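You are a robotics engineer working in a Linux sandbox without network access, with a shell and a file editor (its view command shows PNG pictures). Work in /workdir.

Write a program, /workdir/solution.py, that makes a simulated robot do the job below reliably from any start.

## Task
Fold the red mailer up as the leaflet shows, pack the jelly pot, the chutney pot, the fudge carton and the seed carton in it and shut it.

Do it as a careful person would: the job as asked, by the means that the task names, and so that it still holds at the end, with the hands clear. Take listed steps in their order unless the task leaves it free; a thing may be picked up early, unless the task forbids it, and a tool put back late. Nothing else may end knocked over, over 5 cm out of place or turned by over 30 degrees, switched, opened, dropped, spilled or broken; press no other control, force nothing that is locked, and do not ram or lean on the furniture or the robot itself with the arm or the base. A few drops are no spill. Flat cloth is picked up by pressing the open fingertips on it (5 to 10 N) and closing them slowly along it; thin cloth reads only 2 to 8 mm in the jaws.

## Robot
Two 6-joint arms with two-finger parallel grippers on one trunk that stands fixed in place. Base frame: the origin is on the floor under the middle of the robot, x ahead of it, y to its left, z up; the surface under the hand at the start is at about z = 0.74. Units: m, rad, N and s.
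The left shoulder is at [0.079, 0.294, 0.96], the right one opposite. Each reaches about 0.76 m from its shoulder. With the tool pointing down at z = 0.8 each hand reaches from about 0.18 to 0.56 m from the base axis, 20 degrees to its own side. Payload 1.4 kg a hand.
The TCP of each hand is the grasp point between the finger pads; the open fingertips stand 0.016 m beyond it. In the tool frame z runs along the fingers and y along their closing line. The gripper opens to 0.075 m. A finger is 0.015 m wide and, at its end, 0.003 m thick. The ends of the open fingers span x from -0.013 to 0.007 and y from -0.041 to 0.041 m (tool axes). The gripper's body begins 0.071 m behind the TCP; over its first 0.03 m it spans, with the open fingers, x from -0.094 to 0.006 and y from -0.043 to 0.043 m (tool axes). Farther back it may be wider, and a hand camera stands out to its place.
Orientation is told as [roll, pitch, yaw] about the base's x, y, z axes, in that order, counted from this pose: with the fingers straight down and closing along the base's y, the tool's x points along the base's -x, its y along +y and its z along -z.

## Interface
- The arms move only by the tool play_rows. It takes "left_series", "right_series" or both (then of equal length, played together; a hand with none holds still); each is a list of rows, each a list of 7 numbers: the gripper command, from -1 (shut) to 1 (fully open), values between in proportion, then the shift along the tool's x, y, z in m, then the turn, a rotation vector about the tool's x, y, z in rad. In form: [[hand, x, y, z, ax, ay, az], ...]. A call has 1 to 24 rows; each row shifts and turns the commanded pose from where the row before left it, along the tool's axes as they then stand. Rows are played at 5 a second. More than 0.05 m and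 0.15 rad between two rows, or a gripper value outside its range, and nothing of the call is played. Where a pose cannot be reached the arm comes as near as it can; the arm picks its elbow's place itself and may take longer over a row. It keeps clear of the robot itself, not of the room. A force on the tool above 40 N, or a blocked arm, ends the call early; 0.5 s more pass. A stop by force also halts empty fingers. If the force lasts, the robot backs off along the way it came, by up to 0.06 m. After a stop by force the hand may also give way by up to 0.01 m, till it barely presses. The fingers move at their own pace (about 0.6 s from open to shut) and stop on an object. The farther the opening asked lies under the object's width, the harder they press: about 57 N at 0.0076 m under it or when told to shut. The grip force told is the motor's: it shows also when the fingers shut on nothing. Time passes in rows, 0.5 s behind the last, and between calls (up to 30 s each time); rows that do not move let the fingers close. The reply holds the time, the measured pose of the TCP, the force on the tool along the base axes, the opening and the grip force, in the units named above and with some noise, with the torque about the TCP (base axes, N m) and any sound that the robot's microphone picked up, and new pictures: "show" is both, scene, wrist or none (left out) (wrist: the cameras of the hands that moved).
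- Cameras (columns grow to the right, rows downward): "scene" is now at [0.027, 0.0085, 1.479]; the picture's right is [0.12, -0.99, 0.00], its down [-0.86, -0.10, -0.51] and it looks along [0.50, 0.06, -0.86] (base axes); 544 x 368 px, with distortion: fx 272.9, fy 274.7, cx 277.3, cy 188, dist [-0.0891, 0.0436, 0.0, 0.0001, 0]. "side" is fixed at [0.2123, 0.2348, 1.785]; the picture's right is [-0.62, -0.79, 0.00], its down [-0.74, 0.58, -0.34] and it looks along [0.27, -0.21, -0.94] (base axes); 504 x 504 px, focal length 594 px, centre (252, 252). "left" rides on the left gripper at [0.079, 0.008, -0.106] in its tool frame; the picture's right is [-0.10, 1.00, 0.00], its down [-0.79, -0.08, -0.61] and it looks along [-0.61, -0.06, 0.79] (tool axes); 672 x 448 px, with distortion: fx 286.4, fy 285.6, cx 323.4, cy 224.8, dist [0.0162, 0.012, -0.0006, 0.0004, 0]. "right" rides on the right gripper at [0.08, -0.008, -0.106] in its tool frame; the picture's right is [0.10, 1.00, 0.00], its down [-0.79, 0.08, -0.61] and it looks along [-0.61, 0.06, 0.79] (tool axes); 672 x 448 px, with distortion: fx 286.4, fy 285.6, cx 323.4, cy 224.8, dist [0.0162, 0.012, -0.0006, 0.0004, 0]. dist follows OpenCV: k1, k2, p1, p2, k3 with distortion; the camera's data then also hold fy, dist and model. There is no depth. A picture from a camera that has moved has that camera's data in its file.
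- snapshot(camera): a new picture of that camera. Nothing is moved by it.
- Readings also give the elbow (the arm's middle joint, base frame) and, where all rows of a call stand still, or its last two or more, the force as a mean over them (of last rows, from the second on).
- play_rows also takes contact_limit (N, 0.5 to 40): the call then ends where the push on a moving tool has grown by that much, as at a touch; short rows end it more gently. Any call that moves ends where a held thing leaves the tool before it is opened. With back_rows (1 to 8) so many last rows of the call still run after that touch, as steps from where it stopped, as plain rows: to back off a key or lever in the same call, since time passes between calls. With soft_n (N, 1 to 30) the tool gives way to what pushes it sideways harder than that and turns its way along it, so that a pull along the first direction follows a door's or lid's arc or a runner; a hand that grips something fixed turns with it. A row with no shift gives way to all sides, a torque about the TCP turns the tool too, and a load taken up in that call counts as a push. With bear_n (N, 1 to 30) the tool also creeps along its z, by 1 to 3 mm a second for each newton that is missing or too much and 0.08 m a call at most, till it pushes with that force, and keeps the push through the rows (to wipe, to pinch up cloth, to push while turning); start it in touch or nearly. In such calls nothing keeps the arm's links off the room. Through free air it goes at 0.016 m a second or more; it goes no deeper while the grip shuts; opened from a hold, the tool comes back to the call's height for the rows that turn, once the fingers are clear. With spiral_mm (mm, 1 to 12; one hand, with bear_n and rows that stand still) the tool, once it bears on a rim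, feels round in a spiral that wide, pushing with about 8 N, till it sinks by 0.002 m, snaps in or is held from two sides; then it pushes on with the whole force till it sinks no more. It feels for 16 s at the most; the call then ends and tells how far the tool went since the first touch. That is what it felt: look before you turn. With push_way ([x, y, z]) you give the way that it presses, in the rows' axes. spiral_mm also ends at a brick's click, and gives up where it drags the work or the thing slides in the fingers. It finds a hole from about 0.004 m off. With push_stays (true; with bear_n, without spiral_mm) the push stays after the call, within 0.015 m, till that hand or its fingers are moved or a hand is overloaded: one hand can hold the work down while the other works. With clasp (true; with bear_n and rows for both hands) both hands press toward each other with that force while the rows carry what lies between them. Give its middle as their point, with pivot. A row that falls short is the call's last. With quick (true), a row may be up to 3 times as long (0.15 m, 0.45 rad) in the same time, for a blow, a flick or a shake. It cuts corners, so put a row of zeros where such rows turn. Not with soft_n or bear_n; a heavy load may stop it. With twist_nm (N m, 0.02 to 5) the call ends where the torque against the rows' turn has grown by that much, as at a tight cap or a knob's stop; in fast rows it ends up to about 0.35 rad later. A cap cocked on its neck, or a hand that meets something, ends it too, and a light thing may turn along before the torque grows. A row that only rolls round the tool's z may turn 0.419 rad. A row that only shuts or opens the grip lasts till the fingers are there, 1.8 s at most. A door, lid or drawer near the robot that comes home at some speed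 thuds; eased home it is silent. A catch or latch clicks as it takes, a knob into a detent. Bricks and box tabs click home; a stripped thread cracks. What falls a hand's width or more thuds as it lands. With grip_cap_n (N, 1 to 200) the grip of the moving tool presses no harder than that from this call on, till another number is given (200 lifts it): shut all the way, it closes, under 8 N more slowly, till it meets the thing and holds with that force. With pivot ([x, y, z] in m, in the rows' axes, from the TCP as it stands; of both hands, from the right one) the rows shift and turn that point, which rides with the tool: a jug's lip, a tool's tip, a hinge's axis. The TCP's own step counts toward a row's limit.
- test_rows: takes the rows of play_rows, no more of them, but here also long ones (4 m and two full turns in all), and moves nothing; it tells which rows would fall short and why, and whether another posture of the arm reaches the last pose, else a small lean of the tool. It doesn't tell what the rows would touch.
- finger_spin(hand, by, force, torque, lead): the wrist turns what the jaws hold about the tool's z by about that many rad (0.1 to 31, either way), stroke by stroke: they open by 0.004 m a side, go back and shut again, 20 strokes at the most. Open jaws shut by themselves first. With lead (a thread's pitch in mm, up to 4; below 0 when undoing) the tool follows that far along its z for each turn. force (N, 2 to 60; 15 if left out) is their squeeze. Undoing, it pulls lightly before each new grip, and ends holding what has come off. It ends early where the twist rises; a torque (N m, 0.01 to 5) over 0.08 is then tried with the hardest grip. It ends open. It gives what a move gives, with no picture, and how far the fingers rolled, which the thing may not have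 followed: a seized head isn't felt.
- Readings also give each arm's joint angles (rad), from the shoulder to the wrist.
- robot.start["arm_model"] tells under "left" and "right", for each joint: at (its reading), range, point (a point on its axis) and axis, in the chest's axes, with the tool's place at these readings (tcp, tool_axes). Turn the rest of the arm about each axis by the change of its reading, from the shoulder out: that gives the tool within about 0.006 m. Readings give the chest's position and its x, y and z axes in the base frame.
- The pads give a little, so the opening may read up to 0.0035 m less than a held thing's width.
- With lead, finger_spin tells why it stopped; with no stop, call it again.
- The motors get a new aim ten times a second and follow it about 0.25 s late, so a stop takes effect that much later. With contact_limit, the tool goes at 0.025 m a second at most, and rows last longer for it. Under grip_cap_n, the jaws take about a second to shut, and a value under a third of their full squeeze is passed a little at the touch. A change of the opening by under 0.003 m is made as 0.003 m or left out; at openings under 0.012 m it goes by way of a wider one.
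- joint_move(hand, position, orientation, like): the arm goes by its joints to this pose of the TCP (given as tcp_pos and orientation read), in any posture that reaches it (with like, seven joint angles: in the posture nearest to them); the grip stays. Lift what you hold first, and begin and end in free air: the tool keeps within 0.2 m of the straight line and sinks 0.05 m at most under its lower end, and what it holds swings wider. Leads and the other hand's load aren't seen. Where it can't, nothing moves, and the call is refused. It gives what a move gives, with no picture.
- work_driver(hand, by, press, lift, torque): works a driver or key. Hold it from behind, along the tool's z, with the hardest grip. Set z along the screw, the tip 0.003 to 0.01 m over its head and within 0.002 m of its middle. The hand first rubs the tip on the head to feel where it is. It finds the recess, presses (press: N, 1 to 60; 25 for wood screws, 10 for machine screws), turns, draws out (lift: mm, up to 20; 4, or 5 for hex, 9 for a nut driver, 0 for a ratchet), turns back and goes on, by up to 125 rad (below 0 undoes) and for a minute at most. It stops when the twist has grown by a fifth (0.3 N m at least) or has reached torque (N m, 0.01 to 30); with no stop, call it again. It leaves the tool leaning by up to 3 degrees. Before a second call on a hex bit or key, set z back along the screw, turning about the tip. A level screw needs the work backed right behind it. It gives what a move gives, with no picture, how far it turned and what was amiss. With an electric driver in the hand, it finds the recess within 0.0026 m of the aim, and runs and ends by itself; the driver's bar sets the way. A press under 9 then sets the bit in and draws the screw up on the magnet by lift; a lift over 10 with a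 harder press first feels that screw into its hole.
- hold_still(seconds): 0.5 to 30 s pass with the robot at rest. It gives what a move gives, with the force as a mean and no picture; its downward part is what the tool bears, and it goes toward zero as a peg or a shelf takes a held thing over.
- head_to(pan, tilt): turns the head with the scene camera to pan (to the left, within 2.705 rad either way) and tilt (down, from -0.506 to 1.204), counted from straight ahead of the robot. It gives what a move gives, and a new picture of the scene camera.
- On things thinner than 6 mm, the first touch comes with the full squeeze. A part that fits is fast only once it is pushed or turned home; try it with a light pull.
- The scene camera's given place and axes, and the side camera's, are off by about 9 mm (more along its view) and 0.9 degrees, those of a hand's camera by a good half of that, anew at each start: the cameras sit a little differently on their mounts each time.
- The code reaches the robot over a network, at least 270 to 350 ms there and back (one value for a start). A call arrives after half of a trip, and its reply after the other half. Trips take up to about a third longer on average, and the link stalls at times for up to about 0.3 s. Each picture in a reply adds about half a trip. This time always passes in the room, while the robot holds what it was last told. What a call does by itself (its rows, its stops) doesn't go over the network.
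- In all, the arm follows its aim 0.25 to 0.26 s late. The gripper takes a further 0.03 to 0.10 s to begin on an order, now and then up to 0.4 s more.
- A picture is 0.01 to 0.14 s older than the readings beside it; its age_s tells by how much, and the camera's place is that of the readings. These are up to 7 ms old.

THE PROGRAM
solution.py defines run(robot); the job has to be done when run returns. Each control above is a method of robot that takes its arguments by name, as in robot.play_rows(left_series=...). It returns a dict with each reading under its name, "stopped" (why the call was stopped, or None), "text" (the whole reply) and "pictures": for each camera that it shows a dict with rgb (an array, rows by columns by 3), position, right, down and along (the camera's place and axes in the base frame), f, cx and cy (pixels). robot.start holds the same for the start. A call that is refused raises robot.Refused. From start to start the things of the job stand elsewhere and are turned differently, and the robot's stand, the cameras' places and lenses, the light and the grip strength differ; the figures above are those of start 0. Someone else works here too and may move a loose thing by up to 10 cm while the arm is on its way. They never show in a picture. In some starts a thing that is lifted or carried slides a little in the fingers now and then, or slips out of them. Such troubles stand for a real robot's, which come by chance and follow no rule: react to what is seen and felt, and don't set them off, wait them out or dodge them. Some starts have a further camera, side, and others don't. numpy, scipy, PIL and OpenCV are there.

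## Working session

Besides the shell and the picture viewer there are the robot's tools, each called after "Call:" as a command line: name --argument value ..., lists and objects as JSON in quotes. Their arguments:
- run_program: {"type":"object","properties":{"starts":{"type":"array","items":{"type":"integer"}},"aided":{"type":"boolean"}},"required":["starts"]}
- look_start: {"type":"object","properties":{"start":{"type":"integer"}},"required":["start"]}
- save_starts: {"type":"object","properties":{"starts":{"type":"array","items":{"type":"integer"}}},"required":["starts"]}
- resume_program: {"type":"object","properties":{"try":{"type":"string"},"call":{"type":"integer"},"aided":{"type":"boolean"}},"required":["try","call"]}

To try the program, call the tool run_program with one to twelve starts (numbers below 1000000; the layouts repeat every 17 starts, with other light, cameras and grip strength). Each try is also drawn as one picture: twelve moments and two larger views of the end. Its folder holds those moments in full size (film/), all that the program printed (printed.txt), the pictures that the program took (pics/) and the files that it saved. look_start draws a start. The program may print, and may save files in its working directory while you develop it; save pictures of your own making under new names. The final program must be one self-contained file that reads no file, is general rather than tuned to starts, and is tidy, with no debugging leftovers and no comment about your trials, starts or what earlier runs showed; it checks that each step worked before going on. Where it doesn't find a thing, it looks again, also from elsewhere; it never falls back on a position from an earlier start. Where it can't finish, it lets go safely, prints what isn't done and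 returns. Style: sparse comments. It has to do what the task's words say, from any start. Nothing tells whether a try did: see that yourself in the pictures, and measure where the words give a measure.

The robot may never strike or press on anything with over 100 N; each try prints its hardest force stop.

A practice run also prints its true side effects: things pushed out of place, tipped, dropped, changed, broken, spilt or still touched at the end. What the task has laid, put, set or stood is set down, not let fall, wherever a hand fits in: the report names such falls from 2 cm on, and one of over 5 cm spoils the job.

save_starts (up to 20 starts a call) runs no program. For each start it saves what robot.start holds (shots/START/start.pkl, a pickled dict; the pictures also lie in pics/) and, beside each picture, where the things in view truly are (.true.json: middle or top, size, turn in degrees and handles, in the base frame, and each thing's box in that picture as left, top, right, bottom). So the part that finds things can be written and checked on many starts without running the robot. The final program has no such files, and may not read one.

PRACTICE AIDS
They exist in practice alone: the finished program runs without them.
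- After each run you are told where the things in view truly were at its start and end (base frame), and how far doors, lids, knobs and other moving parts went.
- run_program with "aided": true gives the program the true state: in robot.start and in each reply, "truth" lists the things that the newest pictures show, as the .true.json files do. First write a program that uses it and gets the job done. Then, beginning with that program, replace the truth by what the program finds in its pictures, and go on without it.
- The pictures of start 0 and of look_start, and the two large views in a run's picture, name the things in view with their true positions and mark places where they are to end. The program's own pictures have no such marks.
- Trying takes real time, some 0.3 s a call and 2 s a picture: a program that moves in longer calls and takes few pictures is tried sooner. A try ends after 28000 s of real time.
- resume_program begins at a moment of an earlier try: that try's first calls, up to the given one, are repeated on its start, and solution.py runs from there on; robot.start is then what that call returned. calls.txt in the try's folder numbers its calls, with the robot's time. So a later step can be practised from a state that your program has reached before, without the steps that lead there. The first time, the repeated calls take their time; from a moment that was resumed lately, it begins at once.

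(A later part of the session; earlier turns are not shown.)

```bash
cd /workdir && cat src/track.py src/model.py
```

```text
def hand_hulls(p, R, gap):
    """Convex pieces that cover a gripper with its camera."""
    out = []
    for s in (-1, 1):
        rings = [[(x, s * (gap / 2 + y), z) for x in xs for y in (0, thick)] for xs, thick, z in
                 (((.006, -.005), .003, .016), ((.006, -.028), .008, -.008), ((.006, -.075), .028, -.06))]
        out += [rings[0] + rings[1], rings[1] + rings[2]]
    wide = max(.045, gap / 2 + .028)
    for xs, ys, zs in (((-.1, .008), (-wide, wide), (-.092, -.056)), ((-.075, -.013), (-.031, .031), (-.2, -.09)),
                       ((.07, .105), (-.022, .022), (-.135, -.1)), ((-.02, .08), (-.012, .012), (-.14, -.118))):
        out.append([(x, y, z) for x in xs for y in ys for z in zs])
    return [p + np.array(h) @ R.T for h in out]


def arm_hulls(hand, q):
    links = fk(hand, q, True)[2]
    ball = np.array([(x, y, z) for x in (-1, 0, 1) for y in (-1, 0, 1) for z in (-1, 0, 1) if x or y or z], float)
    ball /= np.linalg.norm(ball, axis=1, keepdims=True)
    return [np.r_[links[i][0] + ball * r, links[j][0] + ball * r] for i, j, r in ((1, 2, .06), (2, 3, .065), (3, 4, .058), (4, 6, .045))]


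def redness(c):
    return np.log((c[..., 0] + 6) / (c[..., 1] + 6))


class View:
    """A picture, with its camera's true place p and axes R."""

    def __init__(self, name, pic, arms):
        self.name, self.rgb = name, np.asarray(pic['rgb'])
        self.img = cv2.GaussianBlur(self.rgb.astype(np.float32), (0, 0), .6)
        self.h, self.w = self.rgb.shape[:2]
        self.f = vec(pic['f'], pic.get('fy', pic['f']))
        self.c = vec(pic['cx'], pic['cy']) - .5
        self.k = np.array(pic.get('dist', np.zeros(5)), float)
        self.arms = {h: (arms.joints(h), arms.opening(h)) for h in SIDE}
        p, R = np.array(pic['position'], float), Rot.from_matrix(np.c_[pic['right'], pic['down'], pic['along']]).as_matrix()
        o, A = arms.reading(name) if name in SIDE else (0, np.eye(3))
        self.told = A.T @ (p - o), A.T @ R
        self.refresh()

    def mount(self, off):
        p, R = self.told
        return p + R @ off[:3], R @ rotv(off[3:6])

    def camera(self, off):
        p, R = self.mount(off)
        o, A = fk(self.name, self.arms[self.name][0], off=off) if self.name in SIDE else (0, np.eye(3))
        return o + A @ p, A @ R

    def refresh(self):
        """Places the camera, and marks as blind what the robot hides."""
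        self.p, self.R = self.camera(OFF[self.name])
        mask = np.zeros((self.h, self.w), np.uint8)
        for hand, (q, gap) in self.arms.items():
            hulls = hand_hulls(*fk(hand, q), gap)
            for hull in hulls[:5] if hand == self.name else hulls + arm_hulls(hand, q):
                Q = (hull - self.p) @ self.R
                if (Q[:, 2] > .02).sum() > 2:
                    px = np.clip(self.pixels(Q[Q[:, 2] > .02]), -3000, 3000)
                    cv2.fillConvexPoly(mask, cv2.convexHull(px.astype(np.int32)), 1)
        self.blind = cv2.dilate(mask, np.ones((9, 9), np.uint8))

    def pixels(self, Q):
        xy = Q[..., :2] / np.maximum(Q[..., 2:], 1e-3)
        r2 = np.minimum((xy ** 2).sum(-1, keepdims=True), 3.)
        k1, k2, p1, p2, k3 = self.k
        tang = 2 * xy * (xy @ vec(p2, p1))[..., None] + r2 * vec(p2, p1)
        return (xy * (1 + r2 * (k1 + r2 * (k2 + r2 * k3))) + tang) * self.f + self.c

    def project(self, P):
        return self.pixels((P - self.p) @ self.R)

    def sample(self, px, img=None):
        grid = px.astype(np.float32).reshape(len(px), -1, 2)
        img = self.img if img is None else img
        out = cv2.remap(img, grid, None, cv2.INTER_LINEAR, borderMode=cv2.BORDER_CONSTANT, borderValue=(1, 1, 1))
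        return out.reshape(px.shape[:-1] + img.shape[2:])

    def sees(self, px):
        return self.sample(px, self.blind) == 0


def visible_edges(view, m, panels):
    """The edge points that the view shows: panel, place on the blank, pixel, normal, pixels between points,
    and whether more card lies behind."""
    F, eye, bend = frames(m.ang), m.local(view.p), np.r_[0, [m.ang[n] for n in NAMES[1:]]][EDGE_HINGE]
    k = np.flatnonzero(panels[EDGE_PANEL] & ((EDGE_HINGE == 0) | (np.abs(bend) > 25)))
    panel, out = EDGE_PANEL[k], EDGE_OUT[k]
    up = np.array([(F[n][0].T @ (eye - F[n][1]))[2] > CARD / 2 for n in NAMES])[panel]
    flat = EDGE_AT[k] + CARD * np.outer(up, UP) + out * (.0024 * (.5 - up) * sd(bend[k]))[:, None]
    P, beyond, further = [place(F, panel, flat + d) for d in (0, .001 * out, .004 * np.cross(UP, out))]
    px = view.project(m.world(P))
    across, along = view.project(m.world(beyond)) - px, view.project(m.world(further)) - px
    size = np.linalg.norm(along, axis=1) + 1e-9
    n = along[:, ::-1] * (1, -1) / size[:, None]
    width = (n * across).sum(1)
    ok = np.flatnonzero(view.sees(px) & (np.abs(width) > .03 * size) & ((m.world(P) - view.p) @ view.R[:, 2] > .04))
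    hit = first_hit(F, eye, beyond[ok], panel[ok])
    ok, backed = ok[hit > .999], np.isfinite(hit[hit > .999])
    return panel[ok], flat[ok], px[ok], (n * np.sign(width)[:, None])[ok], size[ok], backed


def match_edges(view, m, reach, panels):
    """Looks across each visible edge for the end of the red or, with card behind it, for a step in the shade."""
    panel, flat, px, n, size, backed = visible_edges(view, m, panels)
    if not len(panel):
        return None
    s = np.arange(-reach - 4, reach + 4.1, .5)
    col = view.sample(px[:, None] + s[:, None] * n[:, None])
    red, shade = np.cumsum([np.clip((redness(col) - RED) / .25 + .5, 0, 1), np.log(col[..., 0] + 6)], 2)
    i = np.arange(8, len(s) - 8)
    within = (red[:, i - 1] - red[:, i - 7]) / 6
    step = np.abs(shade[:, i + 4] - shade[:, i] - shade[:, i - 1] + shade[:, i - 5]) / 4
    score = within - (red[:, i + 3] - red[:, i]) / 3
    score = np.maximum(score, backed[:, None] * within * .9 * np.tanh(step / .2))
    near = score * np.exp(-.25 * (s[i] / max(reach, 3)) ** 2)
    k, best = np.arange(len(panel)), near.argmax(1)
    j = i[best]
    a, b = col[k, j - 5], col[k, j + 4]
    mix = ((col[k[:, None], j[:, None] + np.arange(-5, 5)] - b[:, None]) * (a - b)[:, None]).sum(2)
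    mix = np.clip(mix / (((a - b) ** 2).sum(1)[:, None] + 1e-6), 0, 1)
    found = px + (s[j] - 2.75 + .5 * mix.sum(1))[:, None] * n
    good = (score[k, best] > .5) & view.sees(found + 3 * n)
    close = (score * np.exp(-.5 * (s[i] / np.clip(size / 2, 1.2, 5)[:, None]) ** 2)).max(1)
    support = (close - .4 - .6 * (1 - within.max(1))) @ np.minimum(size / 4, 1)
    return dict(panel=panel[good], flat=flat[good], px=found[good], n=n[good], tried=panel, support=support)


def support(m, views, panels):
    """How well the pictures bear out the edges of these panels."""
    matches = [match_edges(v, m, 3 if v.name == 'scene' else 8, panels) for v in views]
    return sum(e['support'] for e in matches if e)


ALL = carried_by(['base'])
RED = .6
SURE = .5
APEX = vec(.006, .0012, .016)
OFF_SD = np.r_[.007, .007, .009, np.radians([.6, .6, .6, .7, .5, .6, 2, 2, 2.3]), .007, .005, .003, np.radians([.15, .15, .1])]
JITTER_SD = np.r_[[.0008] * 3, np.radians([.16] * 3)]


def fingertips(views):
    """The pixels of a hand's two open fingertips: the tops of what stays grey in all its pictures."""
    view, out = views[0], []
    warm = np.mean([v.img[..., 0] - .6 * v.img[..., 2] for v in views], 0)
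    for guess in view.pixels((open_tips(view) - view.told[0]) @ view.told[1]):
        corner = guess.astype(int) - (55, 60)
        crop = warm[corner[1]:corner[1] + 130, corner[0]:corner[0] + 110]
        level = np.percentile(crop, (4, 70)).mean()
        fine = cv2.resize(crop, None, fx=4, fy=4, interpolation=cv2.INTER_CUBIC) < level
        parts = cv2.connectedComponents(fine.astype(np.uint8))[1]
        body = parts == np.bincount(parts[-8:][fine[-8:]], minlength=2).argmax()
        top = np.argmax(body.sum(1) >= 8)
        if top < 8 or not 8 < body[top + 24:top + 25].sum() < 80:
            return None
        out.append(corner + (vec(np.nonzero(body[top:top + 12])[1].mean() + .5, top) / 4 - .5))
    return np.array(out)


def open_tips(view):
    return np.array([APEX * (1, s, 1) + (0, s * view.arms[view.name][1] / 2, 0) for s in (-1, 1)])


def fit(m, views, free, reaches=(14, 8, 4, 3), tips=None, panels=ALL):
    """Fits the mailer's free values (name: how far each may be off) to its edges in the views.
    With tips, each hand's fingertip pixels, it also fits OFF."""
    cameras = [] if tips is None else sorted({v.name for v in views})
    n, k = len(free), len(free) + 18 * len(cameras)
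    sd = np.r_[list(free.values()), np.tile(OFF_SD, len(cameras)), np.tile(JITTER_SD, len(views))]
    x, eye = np.zeros(len(sd)), np.eye(len(sd))
    at = {name: np.arange(18) + n + 18 * i for i, name in enumerate(cameras)}
    for name in cameras:
        x[at[name]] = OFF[name]

    def mailer(x):
        return m.moved(**dict(zip(free, x)))

    def aim(i, x):
        v, y = views[i], x[k + 6 * i:k + 6 * i + 6]
        p, R = v.camera(x[at[v.name]] if cameras else OFF[v.name])
        return p + R @ (y[:3] - np.cross(y[3:], (0, 0, .14))), R @ rotv(y[3:])

    def miss(v, e, P, p, R):
        return ((v.pixels((P - p) @ R) - e['px']) * e['n']).sum(1)

    def tip_miss(v, x):
        p, R = v.mount(x[at[v.name]])
        return (v.pixels((open_tips(v) - p) @ R) - tips[v.name]).ravel()

    for reach in reaches:
        for i, v in enumerate(views):
            if cameras:
                OFF[v.name][:] = x[at[v.name]]
                v.refresh()
            v.p, v.R = aim(i, x)
            v.edges = match_edges(v, mailer(x), reach, panels)
        for scale in (reach / 2, reach / 4, max(reach / 8, .6)):
            H, g = np.diag(1 / sd ** 2), x / sd ** 2
            shapes = [(s, frames(s.ang)) for s in [mailer(x)] + [mailer(x + eye[j] * sd[j] * 1e-3) for j in range(n)]]
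            for i, v in enumerate(views):
                if v.edges and len(v.edges['px']):
                    e, own = v.edges, np.r_[at.get(v.name, []), k + 6 * i + np.arange(6)].astype(int)
                    P, *others = [s.world(place(F, e['panel'], e['flat'])) for s, F in shapes]
                    here = aim(i, x)
                    r = e['miss'] = miss(v, e, P, *here)
                    J = [miss(v, e, Q, *here) for Q in others] + [miss(v, e, P, *aim(i, x + eye[j] * sd[j] * 1e-3)) for j in own]
                    own = np.r_[np.arange(n), own]
                    J = (np.array(J) - r).T / (sd[own] * 1e-3)
                    w = 1 / (1 + (r / scale) ** 2) ** 2 / max(2 * scale, 2.5) ** 2
                    H[np.ix_(own, own)] += J.T @ (J * w[:, None])
                    g[own] += J.T @ (r * w)
            for name in tips or ():
                v, own = next(v for v in views if v.name == name), at[name]
                r = tip_miss(v, x)
                J = (np.array([tip_miss(v, x + eye[j] * sd[j] * 1e-3) for j in own]) - r).T / (sd[own] * 1e-3)
                H[np.ix_(own, own)] += J.T @ J / 1.2 ** 2
                g[own] += J.T @ r / 1.2 ** 2
            x = x - np.linalg.solve(H, g)
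    for name in cameras:
        OFF[name][:] = x[at[name]]
    out = mailer(x)
    out.spread = dict(zip(free, np.sqrt(np.diag(np.linalg.inv(H)))))
    out.hits, out.tried = np.zeros(len(NAMES)), np.zeros(len(NAMES))
    for i, v in enumerate(views):
        v.jitter = x[k + 6 * i:k + 6 * i + 6]  #D
        if v.edges and len(v.edges['px']):
            out.hits += np.bincount(v.edges['panel'][np.abs(v.edges['miss']) < 1.5], minlength=len(NAMES))
            out.tried += np.bincount(v.edges['tried'], minlength=len(NAMES))
    out.share = out.hits.sum() / max(out.tried.sum(), 100)
    return out


def top_view(view, xs, ys, z):
    """The picture laid on a level, rows along x and columns along y, and where it shows that level."""
    px = view.project(np.stack(np.broadcast_arrays(xs[:, None], ys, z), -1))
    return view.sample(px), view.sees(px)


def find_blank(view, cell=.005):
    xs, ys = np.arange(-.1, .95, cell), np.arange(-.65, .65, cell)
    colour, seen = top_view(view, xs, ys, TABLE + CARD)
    red = (np.where(redness(colour) > RED, 1, -1) * seen).astype(np.float32)
    best, half = (0, None), int(.32 / cell)
    for yaw in range(-180, 180, 4):
        shape = np.zeros((2 * half + 1,) * 2, np.uint8)
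        for *_, poly in PANELS.values():
            cv2.fillPoly(shape, [np.round((poly @ rz(yaw)[:2, :2].T)[:, ::-1] / cell + half).astype(np.int32)], 1)
        weights = 2. * shape - cv2.dilate(shape, np.ones((9, 9), np.uint8))
        _, score, _, (j, i) = cv2.minMaxLoc(cv2.matchTemplate(red, weights.astype(np.float32), cv2.TM_CCORR))
        if score / np.abs(weights).sum() > best[0]:
            best = score / np.abs(weights).sum(), Mailer((xs[i + half], ys[j + half], TABLE), yaw)
    return best[1] if best[0] > .45 else None


def adjust(m, views, before, expected, known):
    """Seeks the hinges that were worked on between where they stood and where they should stand, then fits all."""
    moved = carried_by(expected)
    if expected:
        m = max((m.moved(**{n: f * (before[n] - a) for n, a in expected.items()}) for f in np.arange(0, 1.01, .1)),
                key=lambda m: support(m, views, moved))
    for name in [name for name in expected if 'top' not in name]:
        panels, low, high = carried_by([name]), *sorted((before[name], expected[name]))
        turns = np.arange(low - 15, high + 20, 2 if panels.sum() > 3 else 4) - m.ang[name]
        m = max((m.moved(**{name: t}) for t in turns),
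                key=lambda m: support(m, views, panels) - 3 * np.tanh(abs(m.ang[name] - expected[name]) / 35))
    free = {name: 5 if name in expected or abs(a) > 3 else .7 for name, a in m.ang.items()
            if name in expected or name not in known}
    m = fit(m, views, dict(x=.01, y=.01, yaw=3, **free), (9, 5, 3))
    m.support = support(m, views, ALL)
    return m


def track(m, views, guesses, known):
    """The mailer as the views show it, from how it was and from guesses of what its hinges stand at now.
    It is sought all round if it isn't about where it was."""
    def placed(angles, shift=(), loose=1):
        moved = carried_by(angles)
        guess = Mailer(m.o, m.yaw, {**m.ang, **angles}).moved(*shift)
        return fit(guess, views[:1], dict(x=.01 * loose, y=.01 * loose, yaw=4 * loose), (12, 8, 4)[loose == 1:],
                   panels=ALL if moved.sum() > 8 else ~moved)

    found = [adjust(placed(angles), views, m.ang, angles, known) for angles in guesses]
    grid = np.arange(-.09, .1, .03)
    for turns, enough in (((0,), SURE), ((-40, -20, 20, 40), .35)):
        for angles in guesses if max(f.share for f in found) < enough else ():
            others = [placed(angles, (x, y, turn), 3) for x in grid for y in grid for turn in turns]
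            others.sort(key=lambda o: -support(o, views[:1], ALL))
            others = [o for k, o in enumerate(others) if all(np.linalg.norm(o.o - p.o) > .006 for p in others[:k])]
            found += [adjust(o, views, m.ang, angles, known) for o in others[:3]]
    return max(found, key=lambda f: f.support - 150 * np.linalg.norm(f.o - m.o))


# The mailer. Its frame: u to the right, v toward the lid, w up from the table.
CARD = .003


def _mirror(half):
    return half + [(-u, v) for u, v in reversed(half)]


def _panels():
    notch = [(10.5 * np.sin(a), -116.5 + 10.5 * np.cos(a)) for a in np.radians([15, 45, 70, 90])]
    corner = [(62 + 25 * np.cos(a), 259.5 + 25 * np.sin(a)) for a in np.radians([0, 22, 45, 68, 90])]
    ear = [(100, 62.5), (149, 62.5), (154, 66), (154, 99.5), (128.5, 113.5), (100, 115.5)]
    out = {'base': (None, (0, 59), (-1, 0), _mirror([(103, -59), (103, 59)])),
           'front': ('base', (0, -59), (-1, 0), _mirror(notch + [(100, -116.5), (100, -59)])),
           'back': ('base', (0, 59), (1, 0), _mirror([(100, 59), (100, 117.2)])),
           'lid': ('back', (0, 117.2), (1, 0), _mirror([(92, 117.2), (92, 232)])),
           'tuck': ('lid', (0, 232), (1, 0), _mirror([(87, 232)] + corner))}
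    for s, n in ((1, 'R'), (-1, 'L')):
        for name, parent, at, poly in (
                ('fear', 'front', 100, [(u, -v) for u, v in ear]),
                ('bear', 'back', 100, ear),
                ('outer', 'base', 103, [(103, -60.5), (161.2, -60.5), (161.2, 60.5), (103, 60.5)]),
                ('top', 'outer' + n, 161.2, [(161.2, -56.5), (168, -56.5), (168, 56.5), (161.2, 56.5)]),
                ('inner', 'top' + n, 168, [(168, -56), (222.5, -53.5), (222.5, 53.5), (168, 56)]),
                ('wing', 'lid', 92, [(92, 119.5), (102, 123), (112, 131), (122, 142), (133, 157), (140, 170),
                                     (140, 208), (92, 225)])):
            out[name + n] = (parent, (s * at, 0), (0, -s), [(s * u, v) for u, v in poly])
    table = {}
    for name, (parent, at, axis, poly) in out.items():
        poly = np.array(poly, float) / 1000
        if cv2.contourArea(poly.astype(np.float32), True) < 0:
            poly = poly[::-1]
        table[name] = (parent, vec(at[0] / 1000, at[1] / 1000, CARD / 2), vec(*axis, 0), poly)
    return table


PANELS = _panels()
NAMES = list(PANELS)
SLOTS = [np.array([(s * .093, t * .019), (s * .098, t * .019), (s * .098, t * .043), (s * .093, t * .043)])
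         for s in (1, -1) for t in (1, -1)]


def frames(ang):
    """Each panel's turn and shift from the flat blank, for hinge angles in degrees; the base can tip backward."""
    out = {}
    for name, (parent, at, axis, _) in PANELS.items():
        R, t = out.get(parent, (np.eye(3), np.zeros(3)))
        J = rotv(axis * np.radians(ang.get(name, 0.)))
        out[name] = (R @ J, t + R @ (at - J @ at))
    return out


def inside(poly, pts):
    a, b = poly, np.roll(poly, -1, 0)
    x, y = pts[:, :1], pts[:, 1:2]
    cross = ((a[:, 1] > y) != (b[:, 1] > y)) & (
        x < a[:, 0] + (y - a[:, 1]) * (b[:, 0] - a[:, 0]) / (b[:, 1] - a[:, 1] + 1e-12))
    return cross.sum(1) % 2 == 1


def _edges(step=.004):
    """Points on the panels' edges: panel, the panel whose hinge it is (0 at a cut), place, outward normal."""
    rows = []
    loops = [(k, PANELS[n][3], 1) for k, n in enumerate(NAMES)]
    loops += [(0, p if cv2.contourArea(p.astype(np.float32), True) > 0 else p[::-1], -1) for p in SLOTS]
    for k, poly, sign in loops:
        for a, b in zip(poly, np.roll(poly, -1, 0)):
            size = np.linalg.norm(b - a)
            n = max(1, int(size / step))
            out = sign * vec(b[1] - a[1], a[0] - b[0]) / size
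            for p in a + np.outer((np.arange(n) + .5) / n, b - a):
                across = [max(k, i) for i, name in enumerate(NAMES) if i != k and inside(PANELS[name][3], (p + .0007 * out)[None])[0]]
                if not (abs(p[0]) > .22 and .017 < abs(p[1]) < .045):
                    rows.append((k, max(across, default=0), *p, 0, *out, 0))
    rows = np.array(rows)
    return rows[:, 0].astype(int), rows[:, 1].astype(int), rows[:, 2:5], rows[:, 5:]


EDGE_PANEL, EDGE_HINGE, EDGE_AT, EDGE_OUT = _edges()


def carried_by(hinges):
    """Which panels turn with these hinges."""
    out = {}
    for name, (parent, *_) in PANELS.items():
        out[name] = name in hinges or out.get(parent, False)
    return np.array(list(out.values()))


def first_hit(F, eye, pts, own):
    """How far along the line from the eye to each point (1: at it) another panel than its own is met."""
    hit = np.full(len(pts), np.inf)
    for k, name in enumerate(NAMES):
        R, t = F[name]
        e, P = R.T @ (eye - t), (pts - t) @ R
        f = (np.clip(e[2], .0002, CARD - .0002) - e[2]) / (P[:, 2] - e[2] + 1e-12)
        at, poly = e[:2] + f[:, None] * (P[:, :2] - e[:2]), PANELS[name][3]
        near = np.flatnonzero((f > 0) & (f < hit) & (own != k) & (at > poly.min(0)).all(1) & (at < poly.max(0)).all(1))
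        if len(near):
            near = near[inside(poly, at[near])]
            hit[near] = f[near]
    return hit


class Mailer:
    def __init__(self, o, yaw, ang=None):
        self.o, self.yaw, self.ang = np.array(o, float), float(yaw), {**dict.fromkeys(NAMES, 0.), **(ang or {})}
        self.R = rz(self.yaw)

    def moved(self, x=0., y=0., yaw=0., **hinges):
        return Mailer(self.o + (x, y, 0), self.yaw + yaw, {k: a + hinges.get(k, 0.) for k, a in self.ang.items()})

    def world(self, pts):
        return self.o + np.asarray(pts, float) @ self.R.T

    def local(self, pts):
        return (np.asarray(pts, float) - self.o) @ self.R


def place(F, panel, flat):
    R, t = np.array([F[n][0] for n in NAMES]), np.array([F[n][1] for n in NAMES])
    return np.einsum('nij,nj->ni', R[panel], flat) + t[panel]
```

```bash
cd /workdir && cat src/fold.py src/debug.py src/main.py
```

```text
def behind(out, hinge, r, angle, off=0.):
    """A point at r from a hinge of the base, off behind a wall that stands at this angle."""
    return out * (hinge + r * cd(angle) + off * sd(angle)) + UP * (CARD / 2 + r * sd(angle) - off * cd(angle))


class Folding(Dragging):
    """Raises the front and back walls while the blank lies crosswise."""

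    def crosswise(self):
        """The hand at the front wall, the hand at the lid, and the way to the robot in the mailer's frame."""
        return ('right', 'left', -U) if cd(self.box.yaw) > 0 else ('left', 'right', U)

    def pad(self, out, side, tip, tilt, gap=.07, forward=0, finger=1):
        """The open hand with its outer (1) or inner (-1) fingertip at tip."""
        along = leaning(out, tilt) * cd(forward) - side * sd(forward)
        return (*self.pose(tip + finger * (UP * sd(tilt) - out * cd(tilt)) * gap / 2, along, side), gap)

    def pushing(self, hand, pose, tip, force):
        """The command for a pose in which the hand pushes at tip with that force, both in the mailer's frame."""
        return (*loaded(hand, *pose[:2], self.box.world(tip), self.box.R @ force), *pose[2:])

    def finger(self, hand, tip, along, camera, force=0 * U):
        return self.pushing(hand, (*self.pose(tip, along, camera), 0), tip, force)

    def press(self, hand, tip, along, camera, force=17, high=.04):
        """Holds the mailer down with a shut hand."""
        a = self.arms
        self.approach(hand, lambda: self.finger(hand, tip + UP * high, along, camera))
        a.move(hand, self.pose(tip + UP * (high - .025), along, camera))
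        a.settle(hand)
        self.holds[hand] = 'base'
        a.move(hand, self.pose(tip, along, camera), self.finger(hand, tip, along, camera, -UP * force), step=.01)
        say(self, 'press', [hand])  #D

    def on_panel(self, name, point, **angles):
        """Where a point of the flat blank is with hinges at these angles, and its panel's turn."""
        R, shift = frames({**self.box.ang, **self.known, **angles})[name]
        return R @ np.asarray(point, float) + shift, R

    def at_flap(self, hand, name, at, angle, along, camera):
        """The shut hand behind the point `at` of a flap that stands at this angle."""
        return self.finger(hand, self.on_panel(name, (*at, -.0035), **{name: angle})[0], along, camera)

    def push_flap(self, hand, name, at, force, stages, harder=0.):
        """Folds a flap through stages (angle, fingers, camera) with about that force, and that much harder at the end.
        It pushes more where the hand falls behind. Returns how hard the flap pushed back at each angle."""
        a, m, extra, felt = self.arms, self.box, np.zeros(3), {}
        for k, (angle, *turn) in enumerate(stages + stages[-1:] * (2 if harder else 1)):
            tip, R = self.on_panel(name, (*at, -.0035), **{name: angle})
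            bent = np.clip((angle - m.ang[name]) / (12 + max(0, m.ang[name]) / 2), 0, 1)
            a.move(hand, self.finger(hand, tip, *turn, R[:, 2] * (force * bent + harder * (k >= len(stages))) + extra), step=.012)
            say(self, f'{name} {angle:.0f} {np.round(tip * 1e3)}', [hand])  #D
            extra += .8 * a.lacking(hand, m.world(tip)) @ m.R * (bent > 0)
            extra *= min(1, (force + 1.5) / (np.linalg.norm(extra) + 1e-9))
            felt[angle] = a.push(hand) @ m.R @ R[:, 2]
        return felt

    def bend(self, hand, name, at, force, stages, seconds, harder=0.):
        """Overfolds a flap, lets the crease take a set, and backs off as the flap springs back."""
        felt = self.push_flap(hand, name, at, force, stages, harder)
        self.wait(seconds)
        say(self, 'held', [hand])  #D
        self.arms.move(hand, *[self.at_flap(hand, name, at, *stage) for stage in stages[::-1] if stage[0] > stages[-1][0] / 2 - 22], step=.02)
        return felt

    def fold(self, name, least, act, expected):
        self.until(lambda: self.box.ang[name] > least, act, f'the fold "{name}" does not stay', expected)

    def prise(self):
        """Lifts the lid by friction on its far edge till its creases keep it off the table. True if it held."""
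        a, (_, hand, near) = self.arms, self.crosswise()

        def at(beyond, angle, up, along=0., down=0.):
            tip = behind(V, .059, .2255 + beyond, angle, CARD / 2) + UP * up
            return self.pushing(hand, self.pad(V, near, tip, 11 - 1.2 * angle), tip, -along * (V * cd(angle) + UP * sd(angle)) - down * UP)

        self.travel(hand, at(.012, 0, .04))
        a.move(hand, at(.012, 0, .012))
        a.settle(hand)
        a.move(hand, *[at(.012, 0, 0, down=3)] * 2, step=.006)
        floor = self.box.local(a.point(hand))[2] - .035 * sd(11)
        a.move(hand, at(-.012, 0, floor, down=3.2), at(-.005, 0, floor, along=6, down=3.2), step=.006)
        say(self, 'push', [hand])  #D
        a.move(hand, *[at(-.005, x, 0, along=6) for x in np.linspace(0, 32, 9)], step=.012)
        say(self, 'up', [hand])  #D
        self.wait(3)
        held = a.push(hand) @ self.box.R @ V < -2.5
        a.move(hand, at(.025, 32, 0), step=.02)
        self.look(dict(lid=6 if held else 1))
        say(self, 'prised', [hand])  #D
        return held

    def raise_lid(self):
        a, (f, b, near) = self.arms, self.crosswise()
        self.press(f, vec(0, -.025, CARD), leaning(-V, 47), near)
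        self.look()
        if not any(self.prise() for _ in range(4)):
            raise Mishap('the lid does not come off the table')
        self.travel(b, self.pad(V, near, V * .31 + UP * .04, 48))
        a.move(b, self.pad(V, near, V * .303 + UP * .012, 48))
        a.settle(b)
        a.move(b, *[self.pad(V, near, vec(0, v, .004), 48) for v in (.303, .25)], step=.008)
        say(self, 'under', [b])  #D
        arc = [self.pad(V, near, behind(V, .059, .19, x, .003), min(48, 98 - .8 * x)) for x in range(10, 91, 10)]
        a.move(b, *arc, step=.025)
        self.wait(4)
        say(self, 'raised', [b])  #D
        a.move(b, *arc[:3:-1], self.pad(V, near, behind(V, .059, .26, 45), 45), step=.025)
        self.let_go(f, .03)

    def see_saw(self):
        """Tips the blank by its lid to get a finger under the front wall."""
        a, (f, b, near) = self.arms, self.crosswise()

        def on_lid(angle):
            return self.finger(b, behind(V, .059, .15, angle, -.005), leaning(V, 25) - .2 * near, near)

        def low(v, z):
            return self.finger(f, near * .022 + vec(0, v, z), leaning(-V, 55), near)

        self.travel(f, low(-.15, .03))
        a.move(f, low(-.15, .012))
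        self.travel(b, on_lid(self.box.ang['back'] + 40))
        a.move(b, *[on_lid(x) for x in (60, 45, 30, 15)], step=.015)
        say(self, 'tipped')  #D
        a.move(f, low(-.085, .008), step=.015)
        a.move(b, *[on_lid(x) for x in (30, 50, 75)], step=.015)
        self.look(dict(front=28))

    def front_wall(self):
        a, (f, b, near) = self.arms, self.crosswise()
        turn, u = (leaning(-V, 55), near), .022 * near[0]
        if self.box.ang['front'] < 30:
            self.see_saw()
        else:
            self.travel(f, self.at_flap(f, 'front', (u, -.14), 20, *turn))
        self.press(b, vec(u, .005, CARD), leaning(V, 25) - .15 * near, near, 15, .06)
        self.look(dict(front=max(30, self.box.ang['front'])))
        if self.box.ang['front'] < 12:
            raise Mishap('the finger is not under the front wall')
        a.move(f, self.at_flap(f, 'front', (u, -.104), 18, *turn), step=.012)
        self.bend(f, 'front', (u, -.104), 5.3, [(x, *turn) for x in (35, 52, 69, 86, 103, 121, 138, 152)], 15, harder=4)
        a.move(f, self.at_flap(f, 'front', (u, -.15), 40, *turn))
        self.let_go(b, .09)

    def behind_lid(self, *angles):
        return [(x, leaning(V, np.clip(125 - .8 * x, 15, 55)), self.crosswise()[2]) for x in angles]

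    def under_lid(self, r, angle):
        return self.at_flap(self.crosswise()[1], 'back', (0, .059 + r), *self.behind_lid(angle)[0])

    def raise_back_wall(self):
        a, (f, b, near) = self.arms, self.crosswise()
        self.travel(b, self.under_lid(.265, 9))
        a.move(b, self.under_lid(.26, 5.5), step=.01)
        a.settle(b)
        a.move(b, *[self.under_lid(*x) for x in ((.255, 4), (.245, 3.7), (.23, 4), (.2, 5), (.2, 20), (.2, 38))], step=.02)
        self.look()
        self.press(f, vec(0, .01, CARD), leaning(-V, 25) - .15 * near, near, 14, .06)
        self.look()
        a.move(b, *[self.under_lid(*x) for x in ((.2, 43), (.2, 58), (.195, 72), (.14, 72), (.1, 70))], step=.02)
        say(self, 'under', [b])  #D
        self.bend(b, 'back', (0, .149), 2.4, self.behind_lid(78, 92, 104), 3)
        a.move(b, self.under_lid(.1, 55), self.under_lid(.11, 35), step=.02)
        self.let_go(f, .08)

    def back_wall(self):
        """Overfolds the back wall, with the other hand as a stop at the front."""
        a, (f, b, near) = self.arms, self.crosswise()

        def block(v, z, force=0):
            return self.finger(f, near * .022 + vec(0, v, z), leaning(-V, 55), near, -UP * force)

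        self.travel(b, self.under_lid(.11, 35))
        self.approach(f, lambda: block(-.095, .02))
        a.move(f, block(-.066, .01))
        a.settle(f)
        a.move(f, block(-.066, .002), block(-.066, .002, 6), step=.008)
        say(self, 'block')  #D
        self.bend(b, 'back', (0, .117), 3.8, self.behind_lid(55, 72, 89, 106, 126, 148), 15)
        a.play({b: [self.under_lid(.11, 50)], f: [block(-.07, .012), block(-.12, .04)]})

    def end_walls(self):
        self.fold('back', 26, self.raise_lid, dict(back=33, lid=10))
        self.fold('front', 80, self.front_wall, dict(front=87, fearL=-14, fearR=-14))
        self.fold('back', 43, self.raise_back_wall, dict(back=50))
        self.fold('back', 77, self.back_wall, dict(back=83, lid=8))


import time, pickle, os, traceback, glob
np.set_printoptions(precision=3, suppress=True, linewidth=200)
STD = ('t:', 'left_', 'right_', 'chest', 'head', 'left joints', 'right joints', 'stops so far')
TRUE_NAME = {'front': 'front wall', 'back': 'back wall', 'lid': 'lid', 'tuck': 'tuck flap'}
for _n, _s in (('R', 'right'), ('L', 'left')):
    for _a, _b in (('fear', 'front ear'), ('bear', 'back ear'), ('outer', 'outer wall'), ('top', 'wall top'), ('inner', 'inner wall'), ('wing', 'lid wing')):
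        TRUE_NAME[_a + _n] = _s + ' ' + _b
_print, AGAIN, SPY = print, [], []


def print(*a, show=False):
    """Details go to log.txt; only headlines to the reply."""
    with open('log.txt', 'a') as f: _print(*a, file=f)
    if show: _print(*a)
    if str(a[0]).startswith('Trying'): AGAIN.append(SPY[0].n)


def _plain(v):
    if isinstance(v, (Mailer, Table)): return (type(v).__name__, v.__dict__)
    return v


class Spy:
    """Wraps the robot: logs replies and keeps the truth."""
    def __init__(s, robot):
        s._r = robot; s.start = robot.start; s.Refused = robot.Refused; s.T = {}; s.n = 0; s.t = 0; s.job = None; s.told = {}; s.gauge = (np.eye(3), np.zeros(3), 0); s.fresh = set(); s.wrong = []
        s.note(robot.start, 'start'); SPY.append(s)
    def note(s, r, name):
        for t in r.get('truth') or []: s.T[t['name']] = t; s.fresh.add(t['name'])
        s.t = r.get('t', s.t)
        r = dict(r); r['text'] = r.get('text', '')[:400] if r.get('stopped') else ''; r.pop('arm_model', None)
        with open('log.pkl', 'ab') as f: pickle.dump(dict(n=s.n, call=name, r=r), f)
        if s.job: s.keep()
    def keep(s, **more):
        a = s.job.arms; keep = {k: _plain(v) for k, v in s.job.__dict__.items() if k not in ('robot', 'arms')}
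        d = dict(t=s.t, n=s.n, arms=(a.aim, a.sent, a.lead, a.gap), trail=a.trail, clicks=a.clicks, T=s.T, job=keep, off=OFF, gauge=s.gauge, **more)
        with open('state.pkl', 'ab') as f: pickle.dump(d, f)
        if 'mark' in more:
            with open(f"mark_{s.t:.1f}.pkl", 'wb') as f: pickle.dump({**d, 'tcp': [a.now[h + '_tcp_pos'] for h in SIDE]}, f)
    def __getattr__(s, name):
        f = getattr(s._r, name)
        def g(**kw):
            r = f(**kw); s.n += 1; s.note(r, name)
            if name in ('play_rows', 'hold_still'):
                extra = [l[:150] for l in r['text'].split('\n') if l and not l.startswith(STD)]
                if extra: print(f'  >>#{s.n}', extra)
            return r
        return g
    def ang(s):
        return {k: s.T['red mailer ' + v]['now'] for k, v in TRUE_NAME.items() if 'red mailer ' + v in s.T}
    def true(s, p): return s.gauge[0] @ np.asarray(p, float) + s.gauge[1]
    def mailer(s):
        t = s.T['red mailer']; yaw = t['yaw'] + s.gauge[2]; tilt = t['tilt'] if t['tilt'] > 6 else 0
        o = s.true(vec(*t['centre'][:2], TABLE)) - rz(yaw) @ V * .059 * (1 - cd(tilt))
        return Mailer(o, yaw, {**s.ang(), 'base': tilt})
    def set_gauge(s, m):
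        if 'red mailer' in s.T:
            t = s.T['red mailer']; d = wrap(m.yaw - t['yaw'], 180); s.gauge = (rz(d), m.o - rz(d) @ vec(*t['centre'][:2], TABLE), d)
    def angles(s):
        new = {k: a for k, a in s.ang().items() if abs(a - s.told.get(k, 0)) > 1.4}; s.told.update(new)
        return ' '.join(f"{k}={a:.0f}" for k, a in new.items())


def say(job, tag='', hands=SIDE, at=TIP, show=False):
    s, a, m = job.robot, job.arms, job.box
    o = f'#{s.n} {tag} '
    for h in hands:
        o += f"{h[0]}{np.round(m.local(a.point(h, at)) * 1e3).astype(int)} F{np.round(m.R.T @ a.push(h), 1)} g{a.opening(h) * 1e3:.0f} "
    if 'red mailer' in s.T:
        t = s.T['red mailer']
        o += f"| M{np.round(m.local(s.true(t['centre'])) * 1e3).astype(int)} y{wrap(t['yaw'] + s.gauge[2] - m.yaw, 180):.0f} t{t['tilt']} | {s.angles()}"
    print(o, show=show)


def begin(cls, robot):
    """When resumed: takes up the state that the earlier try had at that moment."""
    j = cls(Spy(robot)); j.robot.job = j; t = robot.start['t']
    if t > .3:
        names = [f for dt in (0, .1, -.1) for pat in ('marks/*', 'runs/*/mark') for f in sorted(glob.glob(f'/workdir/{pat}_{t + dt:.1f}.pkl'))[::-1]]
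        ds = [pickle.load(open(f, 'rb')) for f in names]
        d = next(d for d in ds if np.abs(np.array(d['tcp']) - [robot.start[h + '_tcp_pos'] for h in SIDE]).max() < .002)
        j.arms.trail, j.arms.clicks = d['trail'], d['clicks']
        j.arms.aim, j.arms.sent, j.arms.lead, j.arms.gap = d['arms']; j.robot.T = {**d['T'], **j.robot.T}; j.robot.gauge = d['gauge']; j.robot.n = d['n']; j.resumed = d['mark']
        for c in OFF: OFF[c][:] = d['off'][c]
        for k, v in d['job'].items():
            if isinstance(v, tuple) and v and isinstance(v[0], str) and v[0] in ('Mailer', 'Table'):
                o = object.__new__(globals()[v[0]]); o.__dict__.update(v[1]); v = o
            if k != 'resumed': setattr(j, k, v)
        if d.get('synthetic'):
            j.arms = Arms(j.robot); j.box = j.robot.mailer()
        j.robot.angles()
    return j


def stages(j, steps, upto=None):
    """Runs (name, function) steps, from the resumed one on; marks a moment to resume at before each."""
    names = [n for n, _ in steps]; t0 = time.time(); heads = []
    try:
        for name, f in steps[names.index(j.resumed) if getattr(j, 'resumed', None) else 0:]:
            j.wait(.5); j.robot.keep(mark=name); heads.append(f'{name}@{j.robot.n}'); print('==', heads[-1])
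            f()
            if name == upto: break
    except Exception as e:
        print(traceback.format_exc()); heads.append(f'FAILED #{j.robot.n} {e!r}')
    print(' '.join(heads), f'| again {AGAIN} wrong {j.robot.wrong} t {j.robot.t:.0f} real {time.time() - t0:.0f}', ' '.join(f'{k}={a:.0f}' for k, a in j.robot.ang().items() if abs(a) > 2), show=True)


class Truthful:
    """Runs the tracker, logs its errors and, with FALLBACK, replaces what is badly wrong by the truth."""
    def look(s, *guesses):
        prior = s.box; r = s.robot; r.fresh = set(); t0 = time.process_time()
        super().look(*guesses)
        free, *others = guesses or [{}]
        if 'red mailer' not in r.T:
            r.keep(look=free, others=others, truth=_plain(s.box), prior=_plain(prior), fresh=set())
            print(f"  look#{r.n} share {s.box.share:.2f}", s.box.o[:2], f'{s.box.yaw:.1f}', ' '.join(f'{k}={a:.0f}' for k, a in s.box.ang.items() if abs(a - prior.ang[k]) > 3)); return
        T, m = r.mailer(), s.box
        fresh = {k for k, v in TRUE_NAME.items() if 'red mailer ' + v in r.fresh} | {'base'}
        r.keep(look=free, others=others, truth=_plain(T), prior=_plain(prior), fresh=fresh)
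        d, y = T.local(m.o) * 1e3, wrap(m.yaw - T.yaw, 180)
        bad = {k: m.ang[k] - T.ang[k] for k in fresh if abs(m.ang[k] - T.ang[k]) > 6}
        wrong = [k for k, e in bad.items() if abs(e) > 16 and k[:3] not in ('top', 'inn')]; lost = np.abs(d).max() > 7 or abs(y) > 4
        print(f"  look#{r.n} d[{d[0]:.0f} {d[1]:.0f}] y{y:.1f} sh{m.share:.2f} {time.process_time() - t0:.0f}s", ' '.join(f'{k}={T.ang[k]:.0f}{e:+.0f}' for k, e in bad.items()), 'WRONG' * bool(wrong or lost))
        if wrong or lost:
            r.wrong.append(r.n)
            if FALLBACK: s.box = Mailer(*((T.o, T.yaw) if lost else (m.o, m.yaw)), {**m.ang, **{k: T.ang[k] for k in (fresh if lost else bad)}})
FALLBACK = True


def run(robot):
    job = Closing(robot)
    steps = [('find the mailer', job.calibrate), ('move the goods out of the way', job.make_room),
             ('bring the blank into place', job.drag), ('raise the front and back walls', job.end_walls),
             ('turn the ears in', job.ears), ('fold the side walls', job.side_walls), ('pack the goods', job.pack_all),
             ('fold the wings and the tuck flap', job.fold_lid_flaps), ('shut the lid', job.shut_lid)]
    for k, (_, step) in enumerate(steps):
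        try:
            step()
        except Exception as trouble:
            with suppress(Exception):
                job.withdraw()
            print(f'Stopped: {trouble}. Not done: ' + '; '.join(what for what, _ in steps[k:]) + '.')
            return
    print('The mailer is folded, packed and shut.')
```

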